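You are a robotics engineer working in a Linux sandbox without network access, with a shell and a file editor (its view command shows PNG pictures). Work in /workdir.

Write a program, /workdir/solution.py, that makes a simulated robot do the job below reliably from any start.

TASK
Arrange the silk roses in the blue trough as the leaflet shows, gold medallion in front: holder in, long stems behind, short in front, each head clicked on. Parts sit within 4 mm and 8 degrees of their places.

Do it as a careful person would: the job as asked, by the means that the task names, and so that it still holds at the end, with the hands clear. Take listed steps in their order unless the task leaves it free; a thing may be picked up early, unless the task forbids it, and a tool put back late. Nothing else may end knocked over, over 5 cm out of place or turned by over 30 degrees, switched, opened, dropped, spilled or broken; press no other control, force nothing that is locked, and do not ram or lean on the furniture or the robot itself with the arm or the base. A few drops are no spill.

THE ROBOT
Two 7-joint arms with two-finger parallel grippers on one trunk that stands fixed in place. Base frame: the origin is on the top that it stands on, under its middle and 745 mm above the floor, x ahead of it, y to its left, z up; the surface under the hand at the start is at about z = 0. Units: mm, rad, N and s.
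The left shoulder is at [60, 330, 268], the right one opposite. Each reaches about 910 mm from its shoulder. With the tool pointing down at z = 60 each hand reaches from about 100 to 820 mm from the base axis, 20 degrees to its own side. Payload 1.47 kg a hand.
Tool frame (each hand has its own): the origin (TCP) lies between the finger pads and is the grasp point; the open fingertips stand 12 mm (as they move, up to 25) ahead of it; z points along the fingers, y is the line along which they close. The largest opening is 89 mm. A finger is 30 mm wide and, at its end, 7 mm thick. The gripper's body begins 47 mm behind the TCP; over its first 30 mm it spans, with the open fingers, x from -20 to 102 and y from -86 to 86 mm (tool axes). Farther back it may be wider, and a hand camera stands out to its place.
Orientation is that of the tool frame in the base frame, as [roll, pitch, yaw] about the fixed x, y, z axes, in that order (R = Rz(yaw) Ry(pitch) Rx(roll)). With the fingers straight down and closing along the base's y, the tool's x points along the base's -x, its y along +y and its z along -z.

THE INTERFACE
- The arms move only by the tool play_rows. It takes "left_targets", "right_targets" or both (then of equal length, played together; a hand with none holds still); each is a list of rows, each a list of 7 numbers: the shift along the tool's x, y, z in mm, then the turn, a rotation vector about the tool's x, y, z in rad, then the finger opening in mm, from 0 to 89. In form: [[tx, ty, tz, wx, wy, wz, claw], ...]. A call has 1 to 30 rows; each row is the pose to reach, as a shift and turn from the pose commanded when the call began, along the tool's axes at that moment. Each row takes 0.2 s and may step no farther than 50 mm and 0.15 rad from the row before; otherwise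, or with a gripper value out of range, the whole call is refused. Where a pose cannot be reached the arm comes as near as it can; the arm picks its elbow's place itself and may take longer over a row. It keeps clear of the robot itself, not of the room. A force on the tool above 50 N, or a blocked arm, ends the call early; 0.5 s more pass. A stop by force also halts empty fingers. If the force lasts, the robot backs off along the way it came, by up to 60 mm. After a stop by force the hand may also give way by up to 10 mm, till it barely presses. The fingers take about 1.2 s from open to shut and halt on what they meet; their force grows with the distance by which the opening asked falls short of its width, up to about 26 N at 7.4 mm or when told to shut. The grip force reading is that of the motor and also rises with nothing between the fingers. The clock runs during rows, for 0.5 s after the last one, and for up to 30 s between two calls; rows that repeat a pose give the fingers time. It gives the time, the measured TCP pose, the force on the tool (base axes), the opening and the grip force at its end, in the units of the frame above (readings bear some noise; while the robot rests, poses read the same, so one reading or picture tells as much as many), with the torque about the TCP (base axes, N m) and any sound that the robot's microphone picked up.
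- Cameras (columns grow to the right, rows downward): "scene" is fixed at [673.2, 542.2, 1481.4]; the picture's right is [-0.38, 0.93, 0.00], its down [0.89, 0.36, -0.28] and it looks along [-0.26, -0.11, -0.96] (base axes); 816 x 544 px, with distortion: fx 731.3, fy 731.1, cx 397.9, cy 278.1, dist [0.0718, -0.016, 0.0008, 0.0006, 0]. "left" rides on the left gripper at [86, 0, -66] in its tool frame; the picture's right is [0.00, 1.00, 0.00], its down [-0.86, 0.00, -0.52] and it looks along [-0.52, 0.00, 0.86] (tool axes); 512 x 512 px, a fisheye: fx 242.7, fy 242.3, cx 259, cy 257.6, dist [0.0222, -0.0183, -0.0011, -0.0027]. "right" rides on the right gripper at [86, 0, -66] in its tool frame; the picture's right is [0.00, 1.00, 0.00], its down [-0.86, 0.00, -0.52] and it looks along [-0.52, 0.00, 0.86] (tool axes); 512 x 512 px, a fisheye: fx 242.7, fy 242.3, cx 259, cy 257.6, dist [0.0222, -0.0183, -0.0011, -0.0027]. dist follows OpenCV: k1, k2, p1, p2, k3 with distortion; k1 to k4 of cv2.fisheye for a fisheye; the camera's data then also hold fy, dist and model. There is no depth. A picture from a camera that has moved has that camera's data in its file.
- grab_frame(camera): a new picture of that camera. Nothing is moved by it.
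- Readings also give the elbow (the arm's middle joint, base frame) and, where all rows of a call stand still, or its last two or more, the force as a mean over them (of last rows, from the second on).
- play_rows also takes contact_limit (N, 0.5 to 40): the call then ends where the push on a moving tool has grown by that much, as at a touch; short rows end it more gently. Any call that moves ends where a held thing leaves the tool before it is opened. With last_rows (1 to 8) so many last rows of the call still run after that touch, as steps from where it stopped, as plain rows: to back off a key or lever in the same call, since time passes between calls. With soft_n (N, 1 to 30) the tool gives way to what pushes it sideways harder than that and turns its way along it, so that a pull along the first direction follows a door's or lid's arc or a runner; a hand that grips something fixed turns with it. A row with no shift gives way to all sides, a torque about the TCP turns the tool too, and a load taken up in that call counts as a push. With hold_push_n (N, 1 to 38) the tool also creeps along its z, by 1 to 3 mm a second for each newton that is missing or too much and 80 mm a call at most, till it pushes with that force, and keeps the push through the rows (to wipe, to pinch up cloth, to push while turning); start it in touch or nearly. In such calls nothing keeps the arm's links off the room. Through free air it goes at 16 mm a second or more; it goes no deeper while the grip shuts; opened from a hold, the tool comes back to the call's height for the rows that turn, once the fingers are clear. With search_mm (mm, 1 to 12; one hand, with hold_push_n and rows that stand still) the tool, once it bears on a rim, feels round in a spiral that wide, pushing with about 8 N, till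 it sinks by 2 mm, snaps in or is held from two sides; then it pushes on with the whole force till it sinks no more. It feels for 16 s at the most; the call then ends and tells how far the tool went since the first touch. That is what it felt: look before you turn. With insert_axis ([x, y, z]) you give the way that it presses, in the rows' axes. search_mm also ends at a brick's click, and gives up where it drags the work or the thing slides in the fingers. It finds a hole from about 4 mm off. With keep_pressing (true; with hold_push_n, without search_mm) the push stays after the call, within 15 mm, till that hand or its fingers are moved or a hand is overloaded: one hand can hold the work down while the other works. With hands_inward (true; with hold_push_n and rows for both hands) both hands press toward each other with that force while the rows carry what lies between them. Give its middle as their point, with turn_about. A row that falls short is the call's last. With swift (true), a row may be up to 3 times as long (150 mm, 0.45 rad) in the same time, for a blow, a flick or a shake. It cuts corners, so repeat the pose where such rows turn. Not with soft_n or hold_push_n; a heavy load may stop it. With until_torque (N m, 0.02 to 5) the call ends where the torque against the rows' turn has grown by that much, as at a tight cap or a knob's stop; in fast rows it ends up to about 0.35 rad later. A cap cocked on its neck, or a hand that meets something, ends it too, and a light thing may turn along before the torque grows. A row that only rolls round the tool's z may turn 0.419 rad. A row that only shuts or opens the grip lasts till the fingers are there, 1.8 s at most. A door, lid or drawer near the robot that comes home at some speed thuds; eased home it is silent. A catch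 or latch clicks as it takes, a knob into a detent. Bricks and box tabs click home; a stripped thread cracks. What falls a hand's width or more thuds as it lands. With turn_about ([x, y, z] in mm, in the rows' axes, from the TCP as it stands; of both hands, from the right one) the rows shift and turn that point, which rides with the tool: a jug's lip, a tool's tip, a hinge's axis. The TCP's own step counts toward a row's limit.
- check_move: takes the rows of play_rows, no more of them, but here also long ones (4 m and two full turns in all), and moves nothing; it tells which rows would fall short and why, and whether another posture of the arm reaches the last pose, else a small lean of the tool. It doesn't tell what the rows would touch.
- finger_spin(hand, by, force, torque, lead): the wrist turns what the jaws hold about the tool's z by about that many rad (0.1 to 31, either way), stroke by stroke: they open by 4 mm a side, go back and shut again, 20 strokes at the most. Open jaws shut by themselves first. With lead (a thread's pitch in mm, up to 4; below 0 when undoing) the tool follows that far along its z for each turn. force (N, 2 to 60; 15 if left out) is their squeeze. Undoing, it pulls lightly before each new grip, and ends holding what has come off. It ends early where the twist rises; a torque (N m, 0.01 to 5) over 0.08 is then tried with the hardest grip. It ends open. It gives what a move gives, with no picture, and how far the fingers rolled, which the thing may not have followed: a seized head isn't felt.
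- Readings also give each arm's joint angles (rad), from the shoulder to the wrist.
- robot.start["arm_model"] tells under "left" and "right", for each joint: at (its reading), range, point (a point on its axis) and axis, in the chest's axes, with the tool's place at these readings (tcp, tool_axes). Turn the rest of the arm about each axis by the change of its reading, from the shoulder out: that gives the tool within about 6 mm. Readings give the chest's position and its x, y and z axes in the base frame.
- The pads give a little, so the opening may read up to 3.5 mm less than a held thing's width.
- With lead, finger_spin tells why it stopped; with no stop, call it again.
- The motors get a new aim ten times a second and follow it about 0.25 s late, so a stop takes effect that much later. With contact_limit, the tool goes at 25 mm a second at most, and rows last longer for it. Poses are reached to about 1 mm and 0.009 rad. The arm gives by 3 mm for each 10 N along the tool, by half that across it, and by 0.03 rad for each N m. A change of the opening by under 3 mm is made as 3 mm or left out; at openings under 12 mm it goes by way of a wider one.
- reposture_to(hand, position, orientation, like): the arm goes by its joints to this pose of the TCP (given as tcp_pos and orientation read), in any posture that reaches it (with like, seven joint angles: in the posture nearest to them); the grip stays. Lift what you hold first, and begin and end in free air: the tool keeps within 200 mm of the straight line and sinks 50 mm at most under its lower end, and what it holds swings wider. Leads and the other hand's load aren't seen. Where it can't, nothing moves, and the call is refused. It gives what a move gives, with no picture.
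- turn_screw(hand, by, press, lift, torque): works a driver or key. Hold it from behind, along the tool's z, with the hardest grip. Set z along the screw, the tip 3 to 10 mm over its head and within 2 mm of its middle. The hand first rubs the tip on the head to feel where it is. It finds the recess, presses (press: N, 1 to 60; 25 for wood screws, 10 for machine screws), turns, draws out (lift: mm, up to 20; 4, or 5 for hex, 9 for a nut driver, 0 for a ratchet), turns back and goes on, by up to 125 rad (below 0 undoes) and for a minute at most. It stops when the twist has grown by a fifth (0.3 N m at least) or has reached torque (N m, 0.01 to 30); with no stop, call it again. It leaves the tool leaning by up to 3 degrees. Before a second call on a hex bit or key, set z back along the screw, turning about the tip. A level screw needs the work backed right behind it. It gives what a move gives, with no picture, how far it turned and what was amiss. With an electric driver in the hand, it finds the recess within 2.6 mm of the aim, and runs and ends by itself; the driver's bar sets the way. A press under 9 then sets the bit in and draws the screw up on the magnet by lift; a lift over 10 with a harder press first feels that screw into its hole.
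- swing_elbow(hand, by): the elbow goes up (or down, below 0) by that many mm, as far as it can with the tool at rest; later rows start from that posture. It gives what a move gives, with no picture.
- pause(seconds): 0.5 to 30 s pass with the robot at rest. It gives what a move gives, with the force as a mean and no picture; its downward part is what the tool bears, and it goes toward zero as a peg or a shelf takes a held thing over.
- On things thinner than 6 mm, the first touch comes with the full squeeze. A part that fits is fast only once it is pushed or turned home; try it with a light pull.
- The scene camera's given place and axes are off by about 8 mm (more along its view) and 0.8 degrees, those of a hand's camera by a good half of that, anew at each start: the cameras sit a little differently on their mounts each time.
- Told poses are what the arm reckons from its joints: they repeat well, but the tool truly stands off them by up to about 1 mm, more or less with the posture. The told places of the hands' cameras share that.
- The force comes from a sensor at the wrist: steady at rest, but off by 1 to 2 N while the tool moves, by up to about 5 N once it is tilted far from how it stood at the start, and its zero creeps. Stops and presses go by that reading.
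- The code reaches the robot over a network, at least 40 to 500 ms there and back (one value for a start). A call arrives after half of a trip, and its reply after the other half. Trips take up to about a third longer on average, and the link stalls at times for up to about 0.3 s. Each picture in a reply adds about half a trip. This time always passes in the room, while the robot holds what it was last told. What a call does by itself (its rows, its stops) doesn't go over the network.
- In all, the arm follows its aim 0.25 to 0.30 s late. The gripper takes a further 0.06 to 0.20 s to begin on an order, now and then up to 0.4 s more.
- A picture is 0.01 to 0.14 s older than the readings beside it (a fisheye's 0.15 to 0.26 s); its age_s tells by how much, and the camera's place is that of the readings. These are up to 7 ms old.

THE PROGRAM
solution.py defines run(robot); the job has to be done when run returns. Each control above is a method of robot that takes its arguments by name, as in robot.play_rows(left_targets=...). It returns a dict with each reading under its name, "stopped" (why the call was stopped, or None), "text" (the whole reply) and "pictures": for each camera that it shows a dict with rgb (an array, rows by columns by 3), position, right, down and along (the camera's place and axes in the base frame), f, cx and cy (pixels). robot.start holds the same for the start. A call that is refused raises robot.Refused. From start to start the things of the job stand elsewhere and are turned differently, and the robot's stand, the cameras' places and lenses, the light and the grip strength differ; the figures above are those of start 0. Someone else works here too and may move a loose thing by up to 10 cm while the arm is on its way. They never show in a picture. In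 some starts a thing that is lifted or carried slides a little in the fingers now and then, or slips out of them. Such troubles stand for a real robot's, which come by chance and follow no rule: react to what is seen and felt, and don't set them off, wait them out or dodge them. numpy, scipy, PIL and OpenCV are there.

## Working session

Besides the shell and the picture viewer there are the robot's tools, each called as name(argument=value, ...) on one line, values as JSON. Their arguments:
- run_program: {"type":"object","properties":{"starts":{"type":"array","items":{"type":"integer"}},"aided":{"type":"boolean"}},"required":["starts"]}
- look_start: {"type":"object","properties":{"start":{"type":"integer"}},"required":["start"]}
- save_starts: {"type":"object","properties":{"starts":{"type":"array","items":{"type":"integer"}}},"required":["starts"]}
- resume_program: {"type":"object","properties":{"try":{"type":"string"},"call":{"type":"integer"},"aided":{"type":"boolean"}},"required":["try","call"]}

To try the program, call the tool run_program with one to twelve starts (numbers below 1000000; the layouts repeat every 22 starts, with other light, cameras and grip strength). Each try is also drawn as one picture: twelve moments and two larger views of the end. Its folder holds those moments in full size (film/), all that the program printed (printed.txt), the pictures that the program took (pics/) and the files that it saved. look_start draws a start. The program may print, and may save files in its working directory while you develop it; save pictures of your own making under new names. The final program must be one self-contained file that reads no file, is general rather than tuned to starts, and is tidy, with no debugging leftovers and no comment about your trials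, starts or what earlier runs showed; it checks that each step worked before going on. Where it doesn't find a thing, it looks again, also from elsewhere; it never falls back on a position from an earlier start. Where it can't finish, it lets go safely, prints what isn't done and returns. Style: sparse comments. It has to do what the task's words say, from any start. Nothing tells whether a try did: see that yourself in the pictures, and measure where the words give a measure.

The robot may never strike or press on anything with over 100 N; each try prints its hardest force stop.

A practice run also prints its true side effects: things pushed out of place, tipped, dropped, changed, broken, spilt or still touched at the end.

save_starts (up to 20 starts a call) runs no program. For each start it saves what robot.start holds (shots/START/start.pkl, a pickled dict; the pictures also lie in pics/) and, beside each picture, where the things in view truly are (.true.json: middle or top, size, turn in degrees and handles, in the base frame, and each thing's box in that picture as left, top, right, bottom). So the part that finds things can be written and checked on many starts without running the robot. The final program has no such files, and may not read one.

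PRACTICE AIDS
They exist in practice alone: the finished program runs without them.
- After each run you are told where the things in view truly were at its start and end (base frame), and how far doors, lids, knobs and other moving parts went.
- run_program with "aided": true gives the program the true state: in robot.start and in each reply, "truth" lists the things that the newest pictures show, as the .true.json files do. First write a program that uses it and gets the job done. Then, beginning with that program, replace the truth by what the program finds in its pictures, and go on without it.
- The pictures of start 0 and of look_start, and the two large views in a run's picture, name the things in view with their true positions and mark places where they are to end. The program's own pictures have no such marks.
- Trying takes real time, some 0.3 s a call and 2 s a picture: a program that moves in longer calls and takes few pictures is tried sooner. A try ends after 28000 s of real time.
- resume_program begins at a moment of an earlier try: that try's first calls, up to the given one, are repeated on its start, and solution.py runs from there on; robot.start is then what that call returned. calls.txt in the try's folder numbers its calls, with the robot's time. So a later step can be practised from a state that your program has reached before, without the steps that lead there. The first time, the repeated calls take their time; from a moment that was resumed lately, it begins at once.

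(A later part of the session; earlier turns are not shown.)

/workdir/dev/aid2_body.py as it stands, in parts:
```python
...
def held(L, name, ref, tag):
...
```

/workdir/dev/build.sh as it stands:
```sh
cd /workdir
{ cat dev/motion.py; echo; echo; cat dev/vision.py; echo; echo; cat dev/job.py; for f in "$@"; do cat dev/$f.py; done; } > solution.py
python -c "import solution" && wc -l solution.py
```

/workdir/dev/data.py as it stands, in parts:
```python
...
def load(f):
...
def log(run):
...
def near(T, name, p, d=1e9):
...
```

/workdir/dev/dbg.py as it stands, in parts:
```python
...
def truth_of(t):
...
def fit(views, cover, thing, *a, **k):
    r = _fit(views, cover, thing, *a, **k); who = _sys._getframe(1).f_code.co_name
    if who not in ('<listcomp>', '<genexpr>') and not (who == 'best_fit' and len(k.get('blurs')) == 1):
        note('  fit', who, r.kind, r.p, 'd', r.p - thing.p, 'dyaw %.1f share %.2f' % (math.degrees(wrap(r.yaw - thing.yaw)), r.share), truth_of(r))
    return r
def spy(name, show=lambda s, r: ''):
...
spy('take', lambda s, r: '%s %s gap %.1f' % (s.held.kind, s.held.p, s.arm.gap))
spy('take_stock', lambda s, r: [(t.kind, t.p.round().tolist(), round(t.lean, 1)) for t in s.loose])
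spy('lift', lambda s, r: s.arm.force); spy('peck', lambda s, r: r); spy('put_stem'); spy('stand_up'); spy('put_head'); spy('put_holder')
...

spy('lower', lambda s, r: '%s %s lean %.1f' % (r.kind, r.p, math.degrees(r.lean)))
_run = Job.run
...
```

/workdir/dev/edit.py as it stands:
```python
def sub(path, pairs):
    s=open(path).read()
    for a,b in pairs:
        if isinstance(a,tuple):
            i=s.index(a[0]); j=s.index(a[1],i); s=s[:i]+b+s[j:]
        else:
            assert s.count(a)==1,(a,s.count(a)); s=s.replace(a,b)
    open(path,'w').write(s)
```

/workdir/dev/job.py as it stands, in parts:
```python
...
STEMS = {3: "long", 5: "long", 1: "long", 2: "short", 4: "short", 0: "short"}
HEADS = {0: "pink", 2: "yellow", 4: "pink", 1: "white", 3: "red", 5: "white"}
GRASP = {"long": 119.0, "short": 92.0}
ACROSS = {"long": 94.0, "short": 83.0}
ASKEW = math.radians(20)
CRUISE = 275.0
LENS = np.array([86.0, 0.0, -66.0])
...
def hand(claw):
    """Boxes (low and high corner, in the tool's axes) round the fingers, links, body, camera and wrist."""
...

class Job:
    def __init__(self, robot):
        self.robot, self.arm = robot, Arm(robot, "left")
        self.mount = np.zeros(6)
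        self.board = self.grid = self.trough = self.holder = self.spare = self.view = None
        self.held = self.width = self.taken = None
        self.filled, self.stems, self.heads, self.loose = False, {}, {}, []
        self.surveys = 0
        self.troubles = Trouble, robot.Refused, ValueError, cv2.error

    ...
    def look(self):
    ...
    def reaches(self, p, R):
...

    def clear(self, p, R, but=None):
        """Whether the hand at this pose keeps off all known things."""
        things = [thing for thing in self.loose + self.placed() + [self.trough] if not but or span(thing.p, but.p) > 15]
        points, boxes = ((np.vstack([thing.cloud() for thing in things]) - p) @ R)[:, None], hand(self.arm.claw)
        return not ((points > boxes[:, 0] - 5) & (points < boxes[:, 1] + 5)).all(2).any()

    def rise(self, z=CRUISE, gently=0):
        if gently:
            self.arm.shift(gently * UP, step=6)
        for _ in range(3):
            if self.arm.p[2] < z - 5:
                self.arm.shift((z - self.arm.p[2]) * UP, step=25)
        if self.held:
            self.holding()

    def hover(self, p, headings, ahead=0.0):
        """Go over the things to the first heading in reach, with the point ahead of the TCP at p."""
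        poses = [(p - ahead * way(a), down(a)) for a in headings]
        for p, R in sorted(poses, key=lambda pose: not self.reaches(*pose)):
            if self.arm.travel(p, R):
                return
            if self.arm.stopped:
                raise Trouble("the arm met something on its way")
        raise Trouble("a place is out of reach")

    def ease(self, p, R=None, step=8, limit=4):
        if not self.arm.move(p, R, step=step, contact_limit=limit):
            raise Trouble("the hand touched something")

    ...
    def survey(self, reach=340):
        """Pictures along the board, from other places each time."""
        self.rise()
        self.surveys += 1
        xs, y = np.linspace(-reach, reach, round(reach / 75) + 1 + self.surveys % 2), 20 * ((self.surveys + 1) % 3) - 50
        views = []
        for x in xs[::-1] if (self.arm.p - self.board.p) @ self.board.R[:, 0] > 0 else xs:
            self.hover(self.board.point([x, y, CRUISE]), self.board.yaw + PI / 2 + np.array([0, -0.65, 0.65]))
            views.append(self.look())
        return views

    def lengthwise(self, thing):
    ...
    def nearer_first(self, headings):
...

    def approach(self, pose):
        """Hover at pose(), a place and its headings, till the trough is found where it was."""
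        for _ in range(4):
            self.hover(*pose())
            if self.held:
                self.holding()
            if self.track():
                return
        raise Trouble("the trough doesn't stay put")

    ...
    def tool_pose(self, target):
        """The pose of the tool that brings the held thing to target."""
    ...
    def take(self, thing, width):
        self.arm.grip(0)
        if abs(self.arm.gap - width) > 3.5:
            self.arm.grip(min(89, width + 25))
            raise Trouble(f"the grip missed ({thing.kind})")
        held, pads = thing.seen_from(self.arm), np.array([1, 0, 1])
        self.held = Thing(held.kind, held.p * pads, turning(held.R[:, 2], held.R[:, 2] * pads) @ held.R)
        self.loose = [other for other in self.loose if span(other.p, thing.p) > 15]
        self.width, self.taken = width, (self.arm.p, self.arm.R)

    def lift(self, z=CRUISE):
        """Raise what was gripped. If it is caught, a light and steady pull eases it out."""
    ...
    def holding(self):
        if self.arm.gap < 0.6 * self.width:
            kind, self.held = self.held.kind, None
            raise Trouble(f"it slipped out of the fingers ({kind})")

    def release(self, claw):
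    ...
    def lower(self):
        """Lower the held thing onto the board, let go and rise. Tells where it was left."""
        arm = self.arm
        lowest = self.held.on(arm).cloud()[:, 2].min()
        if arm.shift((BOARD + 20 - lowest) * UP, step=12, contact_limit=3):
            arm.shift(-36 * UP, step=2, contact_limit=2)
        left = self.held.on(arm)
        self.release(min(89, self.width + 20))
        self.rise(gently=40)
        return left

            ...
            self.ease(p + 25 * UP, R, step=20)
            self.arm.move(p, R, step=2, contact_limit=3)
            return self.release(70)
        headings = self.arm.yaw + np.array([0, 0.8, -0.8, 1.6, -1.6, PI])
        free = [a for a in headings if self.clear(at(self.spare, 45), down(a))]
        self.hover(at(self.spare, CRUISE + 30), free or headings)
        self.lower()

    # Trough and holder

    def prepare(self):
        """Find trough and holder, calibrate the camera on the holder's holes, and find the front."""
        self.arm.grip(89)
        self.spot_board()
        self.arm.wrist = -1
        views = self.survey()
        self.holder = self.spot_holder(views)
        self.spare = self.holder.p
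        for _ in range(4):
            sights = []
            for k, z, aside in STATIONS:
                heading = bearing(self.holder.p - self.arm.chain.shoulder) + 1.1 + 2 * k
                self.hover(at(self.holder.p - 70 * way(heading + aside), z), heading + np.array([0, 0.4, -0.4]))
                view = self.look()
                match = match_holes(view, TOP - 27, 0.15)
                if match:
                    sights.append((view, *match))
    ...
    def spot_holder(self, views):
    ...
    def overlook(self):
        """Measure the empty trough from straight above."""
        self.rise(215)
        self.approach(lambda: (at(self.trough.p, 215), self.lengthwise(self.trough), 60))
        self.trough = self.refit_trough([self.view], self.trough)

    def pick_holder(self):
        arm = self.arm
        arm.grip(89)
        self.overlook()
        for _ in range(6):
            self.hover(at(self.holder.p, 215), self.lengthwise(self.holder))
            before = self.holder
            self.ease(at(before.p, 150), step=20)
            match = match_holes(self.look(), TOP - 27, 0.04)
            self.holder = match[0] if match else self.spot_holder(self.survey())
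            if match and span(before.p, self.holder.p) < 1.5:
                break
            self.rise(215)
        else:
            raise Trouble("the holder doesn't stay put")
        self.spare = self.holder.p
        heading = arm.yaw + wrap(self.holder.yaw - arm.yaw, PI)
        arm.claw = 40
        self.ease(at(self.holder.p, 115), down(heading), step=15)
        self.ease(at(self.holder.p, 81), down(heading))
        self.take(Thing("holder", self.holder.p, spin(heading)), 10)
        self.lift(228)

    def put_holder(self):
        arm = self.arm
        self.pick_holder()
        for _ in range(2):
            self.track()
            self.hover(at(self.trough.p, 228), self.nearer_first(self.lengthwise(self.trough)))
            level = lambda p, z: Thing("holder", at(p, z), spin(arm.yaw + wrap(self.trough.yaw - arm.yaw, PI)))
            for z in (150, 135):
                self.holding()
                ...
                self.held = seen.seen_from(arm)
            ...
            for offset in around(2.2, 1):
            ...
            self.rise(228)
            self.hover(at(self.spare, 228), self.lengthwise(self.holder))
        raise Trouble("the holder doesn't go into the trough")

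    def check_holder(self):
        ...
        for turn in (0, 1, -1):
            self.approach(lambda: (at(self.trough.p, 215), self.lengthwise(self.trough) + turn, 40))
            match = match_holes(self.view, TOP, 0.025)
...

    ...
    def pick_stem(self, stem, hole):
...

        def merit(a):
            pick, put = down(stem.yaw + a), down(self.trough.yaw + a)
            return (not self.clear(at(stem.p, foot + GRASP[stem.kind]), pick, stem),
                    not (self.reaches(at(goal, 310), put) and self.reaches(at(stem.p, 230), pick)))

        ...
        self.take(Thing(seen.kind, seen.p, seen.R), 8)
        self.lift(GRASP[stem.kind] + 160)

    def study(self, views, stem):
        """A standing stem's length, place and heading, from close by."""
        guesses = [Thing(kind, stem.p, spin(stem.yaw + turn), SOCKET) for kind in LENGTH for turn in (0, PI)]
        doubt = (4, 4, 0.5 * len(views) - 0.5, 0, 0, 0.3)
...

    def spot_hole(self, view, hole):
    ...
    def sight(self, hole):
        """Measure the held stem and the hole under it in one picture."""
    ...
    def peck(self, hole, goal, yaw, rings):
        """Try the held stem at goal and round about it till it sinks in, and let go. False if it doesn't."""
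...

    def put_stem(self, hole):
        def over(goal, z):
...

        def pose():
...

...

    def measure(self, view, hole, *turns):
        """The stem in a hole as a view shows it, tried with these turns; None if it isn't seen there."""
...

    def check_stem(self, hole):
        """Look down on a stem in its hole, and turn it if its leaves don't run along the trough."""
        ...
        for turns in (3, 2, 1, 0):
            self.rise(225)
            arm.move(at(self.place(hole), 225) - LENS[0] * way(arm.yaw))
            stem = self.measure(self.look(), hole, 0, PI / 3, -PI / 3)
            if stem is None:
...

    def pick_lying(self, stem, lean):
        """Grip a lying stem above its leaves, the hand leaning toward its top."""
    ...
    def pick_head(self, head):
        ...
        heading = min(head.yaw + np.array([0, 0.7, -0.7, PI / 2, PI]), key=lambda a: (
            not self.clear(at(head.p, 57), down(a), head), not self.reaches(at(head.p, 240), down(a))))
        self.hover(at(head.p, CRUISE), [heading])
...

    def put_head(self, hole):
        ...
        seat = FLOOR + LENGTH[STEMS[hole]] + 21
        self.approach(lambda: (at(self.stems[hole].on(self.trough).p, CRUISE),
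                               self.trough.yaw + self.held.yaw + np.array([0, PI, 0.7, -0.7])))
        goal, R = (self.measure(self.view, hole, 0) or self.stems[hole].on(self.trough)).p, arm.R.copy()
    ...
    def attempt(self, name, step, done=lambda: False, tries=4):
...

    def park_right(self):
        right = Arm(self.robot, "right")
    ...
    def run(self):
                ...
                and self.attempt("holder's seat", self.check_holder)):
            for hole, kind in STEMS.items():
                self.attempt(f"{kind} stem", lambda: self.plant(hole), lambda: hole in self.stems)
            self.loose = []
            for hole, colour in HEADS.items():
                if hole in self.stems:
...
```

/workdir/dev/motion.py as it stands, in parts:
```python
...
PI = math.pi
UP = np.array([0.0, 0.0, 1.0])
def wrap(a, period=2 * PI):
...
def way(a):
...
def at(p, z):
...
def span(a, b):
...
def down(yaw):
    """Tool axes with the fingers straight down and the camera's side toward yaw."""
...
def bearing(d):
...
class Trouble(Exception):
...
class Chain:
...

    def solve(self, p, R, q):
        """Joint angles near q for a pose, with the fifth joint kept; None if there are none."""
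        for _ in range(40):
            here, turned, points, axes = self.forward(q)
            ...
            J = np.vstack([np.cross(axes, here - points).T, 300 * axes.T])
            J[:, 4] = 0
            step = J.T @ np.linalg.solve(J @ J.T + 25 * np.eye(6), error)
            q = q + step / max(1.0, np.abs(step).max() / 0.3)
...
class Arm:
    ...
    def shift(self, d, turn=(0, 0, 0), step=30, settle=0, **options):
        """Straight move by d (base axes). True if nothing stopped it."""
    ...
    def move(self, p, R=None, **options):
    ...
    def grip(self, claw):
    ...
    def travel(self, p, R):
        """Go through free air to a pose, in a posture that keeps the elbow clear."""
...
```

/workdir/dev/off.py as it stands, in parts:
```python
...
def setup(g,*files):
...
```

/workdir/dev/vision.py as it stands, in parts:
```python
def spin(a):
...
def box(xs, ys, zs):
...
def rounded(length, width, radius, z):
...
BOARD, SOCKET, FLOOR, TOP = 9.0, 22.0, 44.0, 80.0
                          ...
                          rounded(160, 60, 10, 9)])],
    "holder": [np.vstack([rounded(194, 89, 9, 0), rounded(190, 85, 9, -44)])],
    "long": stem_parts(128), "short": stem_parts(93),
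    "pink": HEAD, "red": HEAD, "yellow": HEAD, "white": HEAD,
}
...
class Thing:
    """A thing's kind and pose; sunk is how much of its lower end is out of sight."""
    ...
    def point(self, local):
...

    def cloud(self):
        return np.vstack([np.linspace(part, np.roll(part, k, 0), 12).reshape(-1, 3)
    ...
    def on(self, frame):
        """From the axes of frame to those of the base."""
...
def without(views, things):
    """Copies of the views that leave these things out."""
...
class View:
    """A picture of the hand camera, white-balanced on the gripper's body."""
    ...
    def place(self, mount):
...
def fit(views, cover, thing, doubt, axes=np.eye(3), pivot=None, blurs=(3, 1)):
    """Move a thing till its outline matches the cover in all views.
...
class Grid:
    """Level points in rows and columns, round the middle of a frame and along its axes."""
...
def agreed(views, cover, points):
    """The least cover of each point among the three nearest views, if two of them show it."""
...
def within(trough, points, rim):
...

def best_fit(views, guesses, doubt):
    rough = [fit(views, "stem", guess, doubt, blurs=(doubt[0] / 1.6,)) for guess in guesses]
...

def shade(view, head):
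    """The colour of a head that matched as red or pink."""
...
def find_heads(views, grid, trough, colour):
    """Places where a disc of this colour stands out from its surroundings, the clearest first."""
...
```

```bash
cd /workdir/dev; cp job.py job_v2.bak; cp vision.py vision_v2.bak; cp motion.py motion_v2.bak; cat > x8.py <<'E'
from edit import sub
sub('motion.py',[
('''    def solve(self, p, R, q):
        """Joint angles near q for a pose, with the fifth joint kept; None if there are none."""
''','''    def solve(self, p, R, q):
        """Joint angles near q for a pose; None if there are none. The wrist rolls only for a tilted tool."""
'''),
('''            J[:, 4] = 0
''','''            J[:, 4 if R[2, 2] < -0.98 else 2] = 0
'''),
])
sub('vision.py',[
('''    "holder": [np.vstack([rounded(194, 89, 9, 0), rounded(190, 85, 9, -44)])],
''','''    "holder": [np.vstack([rounded(194, 89, 9, 0), rounded(190, 85, 9, -44)])],
    "handle": [box((-52, 52), (-5, 5), (TOP, TOP + 24))],
'''),
('''    def cloud(self):''','''    def middle(self):
        return self.point([0, 0, LENGTH.get(self.kind, 0) / 2])

    def cloud(self):'''),
(('def best_fit(','def shade('),'''def best_fit(views, cover, guesses, doubt):
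    rough = [fit(views, cover, guess, doubt, blurs=(doubt[0] / 1.6,)) for guess in guesses]
    return fit(views, cover, max(rough, key=lambda stem: stem.gain), doubt, blurs=(2, 1))


def nearest(views, p, count):
    return sorted(views, key=lambda view: span(view.p, p))[:count]


def find_standing(views, grid, trough):
    """The stems that stand outside the trough: in a socket, on the board or on a socket's rim."""
    points, stems = grid.points[~within(trough, grid.points, 3)], []
    spots = points[agreed(views, "stem", points + 50 * UP) > 0.3]
    height = np.mean([agreed(views, "stem", spots + z * UP) for z in range(34, 94, 6)], 0)
    for spot in spots[np.argsort(-height)[:(height > 0.75).sum()]]:
        if all(span(spot, stem.p) > 12 for stem in stems):
            guesses = [Thing(kind, at(spot, BOARD + raised), spin(k * PI / 3), SOCKET - raised)
                       for kind in LENGTH for k in range(3) for raised in (0, SOCKET)]
            stems.append(best_fit(nearest(views, spot, 3), "stem", guesses, (4, 4, 0, 0, 0, 1)))
    return [stem for stem in stems if stem.share > 0.65]


def find_fallen(views, grid, trough, known, kinds):
    """Stems of these kinds that lie or lean beside the trough or on it, the clearest first."""
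    stems = []
    for cover, hidden, levels in (("stem", [trough], np.arange(4, 110, 5)), ("stem on holder", [], np.arange(83, 155, 5))):
        shown = without(views, known + hidden + stems)
        filled = np.array([agreed(shown, cover, grid.points + z * UP) for z in levels]) > 0.5
        mask = cv2.dilate(filled.any(0).reshape(grid.shape).astype(np.uint8), np.ones((5, 5), np.uint8))
        count, labels = cv2.connectedComponents(mask)
        for n in range(1, count):
            level, cell = np.nonzero(filled & (labels.ravel() == n))
            cloud = grid.points[cell] + levels[level, None] * UP
            if len(cloud) > 60:
                axis = np.linalg.svd(cloud - cloud.mean(0), full_matrices=False)[2][0]
                ends = np.percentile((cloud - cloud.mean(0)) @ axis, [1, 99])
                middle = cloud.mean(0) + ends.mean() * axis
                if ends[1] - ends[0] > 40:
                    stem = best_fit(nearest(shown, middle, 3), cover, lying(middle, axis, kinds), (8, 8, 8, 0.5, 0.5, 0.5))
                    stems += [stem] * bool(stem.share > 0.5)
    return sorted(stems, key=lambda stem: -stem.gain)


def lying(middle, axis, kinds):
    """The ways in which a stem may lie along an axis."""
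    side = np.cross(UP, axis) / np.linalg.norm(np.cross(UP, axis))
    return [Thing(kind, middle - z * LENGTH[kind] / 2, np.column_stack([side, np.cross(z, side), z]) @ spin(roll))
            for kind in kinds for z in (axis, -axis) for roll in (-PI / 4, 0, PI / 4, PI / 2)]


'''),
])
sub('job.py',[
('''ACROSS = {"long": 94.0, "short": 83.0}
''',''),
('''class Job:
''','''def grips(stem):
    """Tool poses that bring the fingertips' lowest edge to a fallen stem's axis. The first one lets it be stood up."""
    others = itertools.product((0, 0.25, -0.25, 0.45, -0.45), (0, 0.35, -0.35, 0.7, -0.7),
                               (83, 24, LENGTH[stem.kind] - 14, 9), (0, PI))
    for roll, lean, along, side in ((0, np.clip(stem.lean - 0.6, 0, 1), 83, PI), *others):
        R = spin(bearing(stem.R[:, 2])) @ Rot.from_euler("yx", [lean, roll]).as_matrix() @ down(side)
        grasp = stem.point([0, 0, along])
        if R[2, 0] > -0.4 and 15 * abs(roll) < max(grasp[2] - BOARD - 2, 1):
            yield grasp - R @ [np.clip(-45 * R[2, 0], -15, 15), 0, 26], R


class Job:
'''),
('''        self.filled, self.stems, self.heads, self.loose = False, {}, {}, []
        self.surveys = 0
''','''        self.stems, self.heads, self.loose, self.chosen, self.gripped = {}, {}, [], [], []
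        self.filled, self.dropped, self.surveys = False, False, 0
'''),
(('    def clear(self, p, R, but','    def rise('),'''    def obstacles(self):
        things = self.loose + self.placed() + [self.trough, Thing("handle", self.trough.p, self.trough.R)]
        return np.vstack([thing.cloud() for thing in things])

    def clear(self, p, R, heights=(0,)):
        """Whether the hand keeps off all known things, at this pose raised by each of the heights."""
        points, boxes = ((self.obstacles() - p) @ R)[:, None], hand(self.arm.claw)
        return not any((abs(points - z * R[2] - boxes.mean(1)) < np.ptp(boxes, axis=1) / 2 + 5).all(2).any()
                       for z in heights)

    def room(self, p, R):
        """Whether the hand can come straight down to this pose. It chooses the wrist's posture for that."""
        if (p - 330 * R[:, 2] - self.board.p) @ self.board.R[:, 1] < 200 and self.clear(p, R, range(7, 170, 20)):
            for _ in range(2):
                if self.reaches(p, R) and self.reaches(at(p, CRUISE), R):
                    return True
                self.arm.wrist *= -1
        return False

'''),
(('    def hover(self, p, headings','    def ease('),'''    def fly(self, *poses):
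        """Go over the things to the first of these poses that is in reach."""
        for p, R in sorted(poses, key=lambda pose: not self.reaches(*pose)):
            if self.arm.travel(p, R):
                return
            if self.held:
                self.holding()
            if self.arm.stopped:
                raise Trouble("the arm met something on its way")
        raise Trouble("a place is out of reach")

    def hover(self, p, headings, ahead=0.0):
        """Fly to one of these headings, with the point ahead of the TCP at p."""
        self.fly(*[(p - ahead * way(a), down(a)) for a in headings])

'''),
('''        for x in xs[::-1] if (self.arm.p - self.board.p) @ self.board.R[:, 0] > 0 else xs:
            self.hover(self.board.point([x, y, CRUISE]), self.board.yaw + PI / 2 + np.array([0, -0.65, 0.65]))
''','''        for k, x in enumerate(xs[::-1] if (self.arm.p - self.board.p) @ self.board.R[:, 0] > 0 else xs):
            p = self.board.point([x, y + 30 * (-1) ** k, CRUISE])
            self.hover(p, self.board.yaw + PI / 2 + np.array([0, -0.65, 0.65]))
'''),
('''        """Pictures along the board, from other places each time."""''','''        """Pictures along a zigzag over the board, from other places each time."""'''),
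('''    def approach(self, pose):
        """Hover at pose(), a place and its headings, till the trough is found where it was."""
        for _ in range(4):
            self.hover(*pose())
''','''    def approach(self, go):
        """Make a move that depends on the trough's place, till the trough is found where it was."""
        for _ in range(4):
            go()
'''),
('''        self.loose = [other for other in self.loose if span(other.p, thing.p) > 15]
''',''),
('''            kind, self.held = self.held.kind, None
''','''            kind, self.held, self.dropped = self.held.kind, None, True
'''),
(('''        """Lower the held thing onto the board, let go''','    # Trough and holder'),'''        """Lower the held thing onto the board, let go and rise."""
        arm = self.arm
        lowest = self.held.on(arm).cloud()[:, 2].min()
        if arm.shift((BOARD + 20 - lowest) * UP, step=12, contact_limit=3):
            arm.shift(-36 * UP, step=2, contact_limit=2)
        self.release(min(89, self.width + 20))
        self.rise(gently=40)

    def lay_down(self):
        """Lay the held stem on a free part of the board, where there is room to take it again."""
        stem, cloud = self.held.on(self.arm), self.obstacles()[:, :2]
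        places = self.board.point(box((0, 45, -45, 90, -90), (-100, -70, -125), [BOARD + 9]))
        for p, a in itertools.product(places, self.board.yaw + PI / 4 * np.array([0, 4, 1, 3, 5, 7, 2, 6])):
            laid = lying(p, way(a), [stem.kind])[1]
            R = spin(a - bearing(stem.R[:, 2])) @ stem.R
            tool = self.tool_pose(Thing(stem.kind, laid.p, R))
            if (all(np.linalg.norm(cloud - end[:2], axis=1).min() > 35 for end in (laid.p, p, 2 * p - laid.p))
                    and self.room(*next(grips(laid))) and self.room(*tool)):
                self.fly((at(tool[0], CRUISE), tool[1]))
                self.lower()
                return laid
        raise Trouble("there is no free place on the board")

    def set_down(self):
        """Put a head back on its pin, a stem on a free place and the holder where it stood."""
        self.rise(CRUISE + 30)
        if self.held.kind in LENGTH:
            return self.lay_down()
        p, R = self.taken
        self.hover(at(p, CRUISE), [bearing(R[:, 0])])
        self.ease(p + 25 * UP, R, step=20)
        self.arm.move(p - 2 * UP, R, step=2, contact_limit=3)
        self.release(self.width + 22)

'''),
('''        self.holder = self.spot_holder(views)
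        self.spare = self.holder.p
''','''        self.holder = self.spot_holder(views)
'''),
('''        self.spare = self.holder.p
        heading = arm.yaw''','''        heading = arm.yaw'''),
('''self.hover(at(self.spare, 228), self.lengthwise(self.holder))''','''self.hover(at(self.holder.p, 228), self.lengthwise(self.holder))'''),
('''self.holder = self.spare = self.view''','''self.holder = self.view'''),
('''self.approach(lambda: (at(self.trough.p, 215), self.lengthwise(self.trough), 60))''','''self.approach(lambda: self.hover(at(self.trough.p, 215), self.lengthwise(self.trough), 60))'''),
('''self.approach(lambda: (at(self.trough.p, 215), self.lengthwise(self.trough) + turn, 40))''','''self.approach(lambda: self.hover(at(self.trough.p, 215), self.lengthwise(self.trough) + turn, 40))'''),
('''        self.approach(lambda: (at(self.stems[hole].on(self.trough).p, CRUISE),
                               self.trough.yaw + self.held.yaw + np.array([0, PI, 0.7, -0.7])))''','''        self.approach(lambda: self.hover(at(self.stems[hole].on(self.trough).p, CRUISE),
                                         self.trough.yaw + self.held.yaw + np.array([0, PI, 0.7, -0.7])))'''),
('''GRASP[stem.kind]), pick, stem),''','''GRASP[stem.kind]), pick),'''),
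('''down(a), head), not''','''down(a)), not'''),
('''        self.lift(GRASP[stem.kind] + 160)
''','''        self.lift(GRASP[stem.kind] + 160)
'''),
('''spin(stem.yaw + turn), SOCKET) for kind''','''spin(stem.yaw + turn), stem.sunk) for kind'''),
(('    def put_stem(self, hole):','    def measure('),'''    def put_stem(self, hole, turn=0):
        """Put the held stem into a hole, its leaves turned by so much from the trough's length."""
        def over(goal, z):
            return self.tool_pose(Thing(self.held.kind, at(goal, z), self.trough.R @ spin(turn)))

        self.approach(lambda: self.fly(over(self.place(hole), 200)))
        goal = self.spot_hole(self.view, hole)
        for rings in (1, 2, 3):
            for _ in range(2):
                self.ease(*over(goal, TOP + 28), step=12)
                before, goal = self.held, self.sight(hole)
                if np.linalg.norm(before.p - self.held.p) < 2:
                    break
            if self.peck(hole, goal, self.trough.yaw + turn, rings):
                return
        raise Trouble("the stem doesn't go into its hole")

'''),
('''            self.rise(225)
            arm.move(at(self.place(hole), 225) - LENS[0] * way(arm.yaw))
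''','''            self.rise(225)
            arm.move(at(self.place(hole), 225) - LENS[0] * way(arm.yaw))
'''),
(('    def pick_lying(','    # Heads'),'''    def study_fallen(self, stem):
        """A fallen stem's pose, from three sides."""
        middle, views = stem.middle(), []
        for turn in (0.5, 2.6, 4.7):
            self.rise(235)
            self.hover(at(middle, 235), bearing(stem.R[:, 2]) + turn + np.array([0, 0.4, -0.4]))
            for z in np.arange(middle[2] + 100, 220, 25):
                if self.clear(at(middle, z - 5), self.arm.R, range(0, 100, 20)):
                    self.ease(at(middle, z), step=20)
                    break
            views.append(self.look())
        grid = Grid(Thing("board", at(middle, 0)), 200, 200, 2)
        found = find_fallen(views, grid, self.trough, self.loose + self.placed(), [stem.kind])
        if not found or found[0].share < 0.65:
            raise Trouble("the stem isn't where it was")
        return found[0]

    def grip_fallen(self, stem):
        """Take a fallen stem by the first grip that has room and hasn't been tried."""
        arm = self.arm
        for p, R in grips(stem):
            if all(span(p + 26 * R[:, 2], tried) > 8 for tried in self.gripped) and self.room(p, R):
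                break
        else:
            raise Trouble("there is no room for the hand at the stem")
        self.gripped.append(p + 26 * R[:, 2])
        self.rise()
        self.fly((at(p, CRUISE), R))
        self.ease(p + 45 * UP, R, step=15)
        self.ease(p + 14 * UP, R, step=8)
        arm.move(p - 9 * UP, R, step=2, contact_limit=3)
        if arm.p[2] > p[2] - 1.5:
            raise Trouble("the fingers don't get down beside the stem")
        self.take(stem, 8)
        self.gripped = []
        self.lift()

    def stand_up(self, stem, hole):
        """Take a fallen stem aslant, if need be after moving it to a free place, and put it in with a tilted hand."""
        for _ in range(3):
            self.arm.grip(16)
            self.grip_fallen(self.study_fallen(stem))
            if self.held.R[2, 2] < -0.7:
                for turn in sorted(np.arange(16) * PI / 8, key=lambda a: abs(wrap(a, PI))):
                    upright = Thing(stem.kind, at(self.place(hole), FLOOR), self.trough.R @ spin(turn))
                    if self.room(*self.tool_pose(upright)):
                        self.put_stem(hole, turn)
                        self.rise()
                        self.arm.wrist = -1
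                        return self.hover(at(upright.p, CRUISE), self.lengthwise(self.trough), LENS[0])
                raise Trouble("there is no room for the hand at the hole")
            stem = self.lay_down()
        raise Trouble("the stem can't be taken so that it will stand up")

    def choose(self, kind):
        """The next thing of a kind: what lies on the trough comes first, what lies or has failed before comes last."""
        if not any(thing.kind == kind for thing in self.loose):
            self.take_stock()
        things = [thing for thing in self.loose if thing.kind == kind]
        if not things:
            raise Trouble("none is seen")
        thing = min(things, key=lambda thing: (
            not within(self.trough, thing.middle(), 0), sum(span(thing.middle(), p) < 20 for p in self.chosen),
            thing.lean > 0.1, span(thing.p, self.trough.p)))
        self.chosen.append(thing.middle())
        self.loose.remove(thing)
        return thing

    def plant(self, hole):
        stem = self.choose(STEMS[hole])
        if stem.lean > 0.1:
            self.stand_up(stem, hole)
        else:
            self.pick_stem(stem, hole)
            self.put_stem(hole)
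        self.check_stem(hole)

    def take_stock(self):
        self.arm.grip(89)
        views, self.loose = self.survey(), []
        for colour in sorted(set(HEADS.values())):
            wanted = sum(HEADS[hole] == colour and hole not in self.heads for hole in HEADS)
            self.loose += find_heads(views, self.grid, self.trough, colour)[:wanted]
        self.loose += find_standing(views, self.grid, self.trough)
        known = self.loose + self.placed()
        missing = [kind for kind in LENGTH if sum(thing.kind == kind for thing in known) < 3]
        if missing:
            self.loose += find_fallen(views, self.grid, self.trough, known, missing)

'''),
('''            for hole, kind in STEMS.items():
                self.attempt(f"{kind} stem", lambda: self.plant(hole), lambda: hole in self.stems)
            self.loose = []
''','''            self.plant_all()
            self.loose = []
'''),
('''    def park_right(self):''','''    def recheck(self, hole):
        self.rise()
        self.arm.grip(24)
        self.hover(at(self.place(hole), CRUISE), self.nearer_first(self.lengthwise(self.trough)), LENS[0])
        self.check_stem(hole)

    def plant_all(self):
        for hole, kind in STEMS.items():
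            self.attempt(f"{kind} stem", lambda: self.plant(hole), lambda: hole in self.stems, tries=6)
        if self.dropped:
            for hole in list(self.stems):
                self.attempt("checking a stem", lambda: self.recheck(hole), lambda: hole not in self.stems, tries=2)

    def park_right(self):'''),
])
sub('dbg.py',[("spy('lower', lambda s, r: '%s %s lean %.1f' % (r.kind, r.p, math.degrees(r.lean)))","spy('lay_down', lambda s, r: '%s %s %.0f' % (r.kind, r.middle(), math.degrees(bearing(r.R[:, 2]))))\nspy('study_fallen', lambda s, r: '%s %s %.0f lean %.0f share %.2f %s' % (r.kind, r.middle(), math.degrees(bearing(r.R[:, 2])), math.degrees(r.lean), r.share, truth_of(r)))\nspy('grip_fallen', lambda s, r: 'tool z %s held z %s q %s' % (s.arm.R[:, 2], s.held.R[:, 2], s.arm.q))"),
("(t.kind, t.p.round().tolist(), round(t.lean, 1)) for t in s.loose]","(t.kind, t.middle().round().tolist(), round(t.lean, 1)) for t in s.loose if t.kind in LENGTH] + [len(s.loose)]"),
("not (who == 'best_fit' and len(k.get('blurs')) == 1)","not (who == 'best_fit' and (len(k.get('blurs')) == 1 or r.lean == 0 and r.share > 0.75))")])
E
python x8.py; cd ..; sh dev/build.sh dbg drop; awk 'length>120 {print FILENAME": "FNR}' dev/motion.py dev/vision.py dev/job.py
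cat > dev/x9.py <<'E'
from off import *
setup(globals(),'motion','vision','job')
from multiprocessing import Pool
def scenes(run):
    L=log(run); out=[]; cur=[]
    for l in L:
        if l['tag'].startswith('survey<take'): cur.append(l)
        if cur and (not l['tag'].startswith('survey<take') or (len(cur)>4 and np.linalg.norm(np.array(cur[-1]['p'])-cur[0]['p'])>660)): out.append(cur); cur=[]
    res=[]; last=None
    for c in out:
        T={(t['name'],*t['centre']):t for l in c for t in l['truth']}
        key=sorted(k for k,t in T.items() if 'rose stem' in t['name'] and (t['tilt']>3 or 60<t['centre'][2]<100 and t['centre'][2] not in (73,91)))
        if key and key!=last: res.append((run,c,list(T.values())))
        last=key
    return res
def work(a):
    run,c,T=a; t0=time.time()
    views=[View(load(l['file']),arm(l),np.array(l['mount'])) for l in c]
    g=lambda k:[t for t in T if k in t['name']]
    tr=Thing('trough',at(g('trough')[0]['centre'],0),spin(np.radians(g('trough')[0]['yaw']))); b=g('board')[0]; grid=Grid(Thing('b',at(b['centre'],0),spin(np.radians(b['yaw']))),1000,420,2)
    placed=[Thing(k,p,np.array(R),36) for k,p,R in c[0]['placed']]
    known=placed+[h for col in ('pink','red','yellow','white') for h in find_heads(views,grid,tr,col)]
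    st=find_standing(views,grid,tr); known+=st
    miss=[k for k in LENGTH if sum(t.kind==k for t in known)<3]
    f=find_fallen(views,grid,tr,known,miss) if miss else []
    out=f'{run} t{c[0]["t"]:.0f} st {len(st)} pl {len(placed)} miss {miss} {time.time()-t0:.0f}s\n'
    for t in g('rose stem'):
        if t['tilt']>3: out+=f"     true {t['name'][:5]} {t['centre']} {t['tilt']}\n"
    for s in f+[s for s in st if s.sunk==0 or not near(T,'rose stem',s.middle(),5)]: out+=f'     seen {s.kind} {s.middle().round()} {np.degrees(s.lean):.0f} share {s.share:.2f} gain {1e3*s.gain:.1f}\n'
    return out
if __name__=='__main__':
    S=[s for r in sorted(glob.glob(f'runs/{sys.argv[1]}*')) for s in scenes(r[5:])]
    with Pool(8) as p: print(''.join(p.map(work,S)))
E
nproc; OMP_NUM_THREADS=1 python dev/x9.py 041
```

```text
1388 solution.py
dev/vision.py: 332
dev/vision.py: 345
2
041_start1 t348 st 4 pl 1 miss ['long'] 18s
     true long  [199.0, 244.0, 17.0] 102
     seen long [210. 254.  23.] 80 share 0.87 gain 16.8
041_start1 t604 st 3 pl 2 miss ['long'] 22s
     true long  [432.0, 268.0, 18.0] 95
     seen long [434. 265.  12.] 101 share 0.79 gain 13.3
     seen long [278. 274. 106.] 4 share 0.78 gain 2.8
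     seen long [278. 274. 110.] 5 share 0.71 gain 2.6
041_start1 t753 st 3 pl 2 miss ['long'] 23s
     true long  [432.0, 270.0, 18.0] 95
     seen long [434. 262.  14.] 54 share 0.85 gain 13.6
     seen long [278. 274. 110.] 6 share 0.84 gain 5.0
     seen long [278. 273. 111.] 1 share 0.87 gain 4.9
041_start1 t901 st 3 pl 2 miss ['long'] 17s
     true long  [434.0, 269.0, 18.0] 95
     seen long [438. 265.   7.] 95 share 0.77 gain 12.7
041_start1 t1063 st 3 pl 2 miss ['long'] 20s
     true long  [430.0, 270.0, 18.0] 95
     seen long [431. 260.  12.] 53 share 0.84 gain 14.1
     seen long [279. 275. 111.] 3 share 0.77 gain 3.5
041_start1 t1187 st 1 pl 3 miss ['long', 'short'] 30s
     true long  [430.0, 270.0, 18.0] 95
     true short [380.0, 71.0, 23.0] 77
     seen short [380.  67.  24.] 77 share 0.82 gain 12.5
     seen short [427. 267.  23.] 81 share 0.84 gain 12.1
     seen long [277. 275. 113.] 7 share 0.79 gain 4.2
     seen short [283. 274.  97.] 25 share 0.73 gain 4.0
041_start1 t1400 st 1 pl 4 miss ['long'] 19s
     true long  [431.0, 269.0, 18.0] 95
     true short [433.0, 263.0, 26.0] 93
     seen long [429. 277.  34.] 124 share 0.88 gain 7.4
     seen long [421. 234.  33.] 157 share 0.86 gain 3.6
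     seen long [280. 277. 111.] 5 share 0.70 gain 2.0
     seen short [414. 254.  56.] 0 share 0.74 gain 9.4
041_start10 t337 st 3 pl 2 miss ['long'] 17s
     true long  [203.0, 201.0, 18.0] 96
     seen long [206. 200.  20.] 98 share 0.90 gain 21.5
041_start10 t616 st 1 pl 3 miss ['long', 'short'] 21s
     true long  [203.0, 201.0, 18.0] 96
     true short [248.0, 281.0, 87.0] 84
     seen short [253. 278.  87.] 81 share 0.86 gain 25.8
     seen long [205. 200.  19.] 97 share 0.92 gain 19.4
041_start10 t750 st 0 pl 3 miss ['long', 'short'] 30s
     true long  [203.0, 201.0, 18.0] 96
     true short [89.0, 237.0, 9.0] 84
     true short [248.0, 285.0, 87.0] 84
     seen short [252. 281.  91.] 75 share 0.85 gain 25.4
     seen long [205. 200.  20.] 97 share 0.91 gain 23.2
     seen short [113. 227.  40.] 16 share 0.81 gain 3.4
041_start11 t382 st 3 pl 2 miss ['long'] 19s
     true long  [254.0, -174.0, 10.0] 96
     seen long [ 254. -175.    8.] 99 share 0.86 gain 14.9
041_start11 t595 st 3 pl 2 miss ['long'] 16s
     true long  [406.0, 264.0, 18.0] 95
     seen long [405. 264.  19.] 95 share 0.84 gain 15.8
041_start11 t1089 st 2 pl 2 miss ['long', 'short'] 19s
     true long  [406.0, 264.0, 18.0] 95
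     true short [412.0, 222.0, 20.0] 101
     seen short [415. 241.  22.] 98 share 0.80 gain 12.8
041_start12 t168 st 5 pl 0 miss ['long'] 19s
     true long  [211.0, 243.0, 18.0] 95
     seen long [213. 243.  22.] 92 share 0.88 gain 20.9
041_start13 t205 st 5 pl 0 miss ['long'] 19s
     true long  [218.0, 340.0, 18.0] 95
     seen long [217. 344.  15.] 92 share 0.85 gain 19.2
041_start13 t318 st 3 pl 1 miss ['long'] 20s
     true long  [217.0, 89.0, 18.0] 96
     true long  [218.0, 340.0, 18.0] 95
     seen long [218.  88.  21.] 96 share 0.91 gain 22.4
     seen long [216. 342.  14.] 95 share 0.89 gain 19.4
041_start17 t451 st 2 pl 2 miss ['long', 'short'] 23s
     true short [402.0, 220.0, 18.0] 84
     seen short [280. 346. 124.] 7 share 0.92 gain 21.0
     seen short [399. 216.  19.] 83 share 0.86 gain 14.5
041_start2 t227 st 4 pl 1 miss ['long'] 19s
     true long  [238.0, 490.0, 18.0] 95
     seen long [235. 487.  19.] 94 share 0.88 gain 19.6
041_start2 t654 st 0 pl 4 miss ['long', 'short'] 22s
     true long  [238.0, 490.0, 18.0] 95
     true short [268.0, 178.0, 18.0] 84
     seen long [235. 487.  20.] 95 share 0.86 gain 18.1
     seen short [268. 179.  21.] 83 share 0.90 gain 15.3
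041_start20 t345 st 2 pl 3 miss ['short'] 16s
     true short [420.0, 79.0, 18.0] 84
     seen short [419.  80.  20.] 84 share 0.78 gain 10.3
041_start20 t452 st 0 pl 4 miss ['short'] 20s
     true short [282.0, -35.0, 23.0] 77
     true short [420.0, 79.0, 18.0] 84
     seen short [278. -37.  25.] 74 share 0.89 gain 17.7
     seen short [419.  81.  16.] 87 share 0.71 gain 9.1
     seen short [365. 258.  96.] 11 share 0.55 gain 0.3
041_start3 t260 st 4 pl 2 miss [] 7s
     true long  [280.0, -55.0, 73.0] 4
041_start3 t329 st 4 pl 2 miss [] 6s
     seen long [280. 100.  95.] 0 share 0.92 gain 27.1
041_start3 t619 st 1 pl 4 miss ['short'] 15s
     true short [344.0, 210.0, 89.0] 90
     seen short [343. 212.  89.] 88 share 0.84 gain 22.2
     seen long [280. 100.  95.] 0 share 0.92 gain 27.6
041_start5 t229 st 24 pl 1 miss ['long'] 24s
     true long  [264.0, 147.0, 35.0] 90
     seen long [265. 115.  63.] 17 share 0.70 gain 2.4
     seen short [266. 164.  56.] 0 share 0.70 gain 7.5
     seen short [265. 148.  55.] 0 share 0.69 gain 7.3
     seen short [265. 143.  56.] 0 share 0.69 gain 7.4
     seen short [265. 141.  56.] 0 share 0.68 gain 6.8
     seen short [265. 144.  56.] 0 share 0.70 gain 7.5
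     seen short [265. 140.  56.] 0 share 0.67 gain 6.6
     seen short [265. 142.  78.] 0 share 0.65 gain 7.0
     seen short [265. 139.  55.] 0 share 0.67 gain 6.5
     seen short [265. 142.  55.] 0 share 0.68 gain 7.0
     seen short [265. 138.  55.] 0 share 0.66 gain 6.2
     seen short [265. 136.  56.] 0 share 0.65 gain 5.8
     seen short [265. 143.  56.] 0 share 0.69 gain 7.4
     seen short [266. 144.  56.] 0 share 0.70 gain 7.6
     seen short [265. 139.  56.] 0 share 0.67 gain 6.4
     seen short [266. 166.  56.] 0 share 0.70 gain 7.7
     seen short [265. 136.  56.] 0 share 0.65 gain 5.7
     seen short [266. 166.  56.] 0 share 0.70 gain 7.7
     seen short [266. 166.  55.] 0 share 0.70 gain 7.7
     seen short [267. 172.  55.] 0 share 0.73 gain 8.6
     seen short [267. 171.  56.] 0 share 0.73 gain 8.6
041_start6 t170 st 5 pl 0 miss ['long'] 14s
     true long  [198.0, 263.0, 17.0] 100
     seen long [199. 264.  19.] 100 share 0.87 gain 20.7
041_start8 t199 st 5 pl 0 miss ['long'] 12s
     true long  [354.0, 135.0, 18.0] 95
     seen long [352. 135.  19.] 95 share 0.82 gain 17.2
041_start8 t306 st 3 pl 1 miss ['long'] 14s
     true long  [227.0, 306.0, 18.0] 95
     true long  [354.0, 135.0, 18.0] 95
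     seen long [352. 134.  19.] 95 share 0.88 gain 21.7
     seen long [226. 309.  18.] 88 share 0.88 gain 15.3
     seen long [283. 279. 108.] 1 share 0.88 gain 7.0
```

```bash
cd /workdir && ls && ls dev && wc -l dev/motion.py dev/vision.py dev/job.py && cat dev/build.sh
```

```text
dbg.txt
dev
pics
runs
shots
solution.py
start0
v
aid.py
aid2_body.py
build.sh
c3.npy
cam.py
data.py
dbg.py
drop.py
e1.py
e10.py
e11.py
e12.py
e2.py
e3.py
e4.py
e5.py
e6.py
e7.py
e8.py
e9.py
edit.py
final.py
final_v1.txt
hold.py
job.py
job_v1.bak
job_v2.bak
kin.py
lay.py
lean.py
mont.py
motion.py
motion_v1.bak
motion_v2.bak
mounts.pkl
off.py
pecks.sh
pk.py
pk2.py
pk3.py
res.py
show.sh
t1.py
t10.py
t11.py
t2.py
t3.py
t4.py
t5.py
t6.py
t7.py
t8.py
t9.py
tmp.py
u1.py
u10.py
u2.py
u3.py
u4.py
u5.py
u6.py
u7.py
u8.py
u9.py
vis0.py
vision.py
vision_v1.bak
vision_v2.bak
w1.py
w10.py
w11.py
w12.py
w13.py
w14.py
w15.py
w16.py
w2.py
w3.py
w4.py
w5.py
w6.py
w7.py
w8.py
w9.py
x1.py
x2.py
x3.py
x4.py
x5.py
x6.py
x7.py
x8.py
x9.py
xlib.py
  172 dev/motion.py
  376 dev/vision.py
  750 dev/job.py
 1298 total
cd /workdir
{ cat dev/motion.py; echo; echo; cat dev/vision.py; echo; echo; cat dev/job.py; for f in "$@"; do cat dev/$f.py; done; } > solution.py
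python -c "import solution" && wc -l solution.py
```

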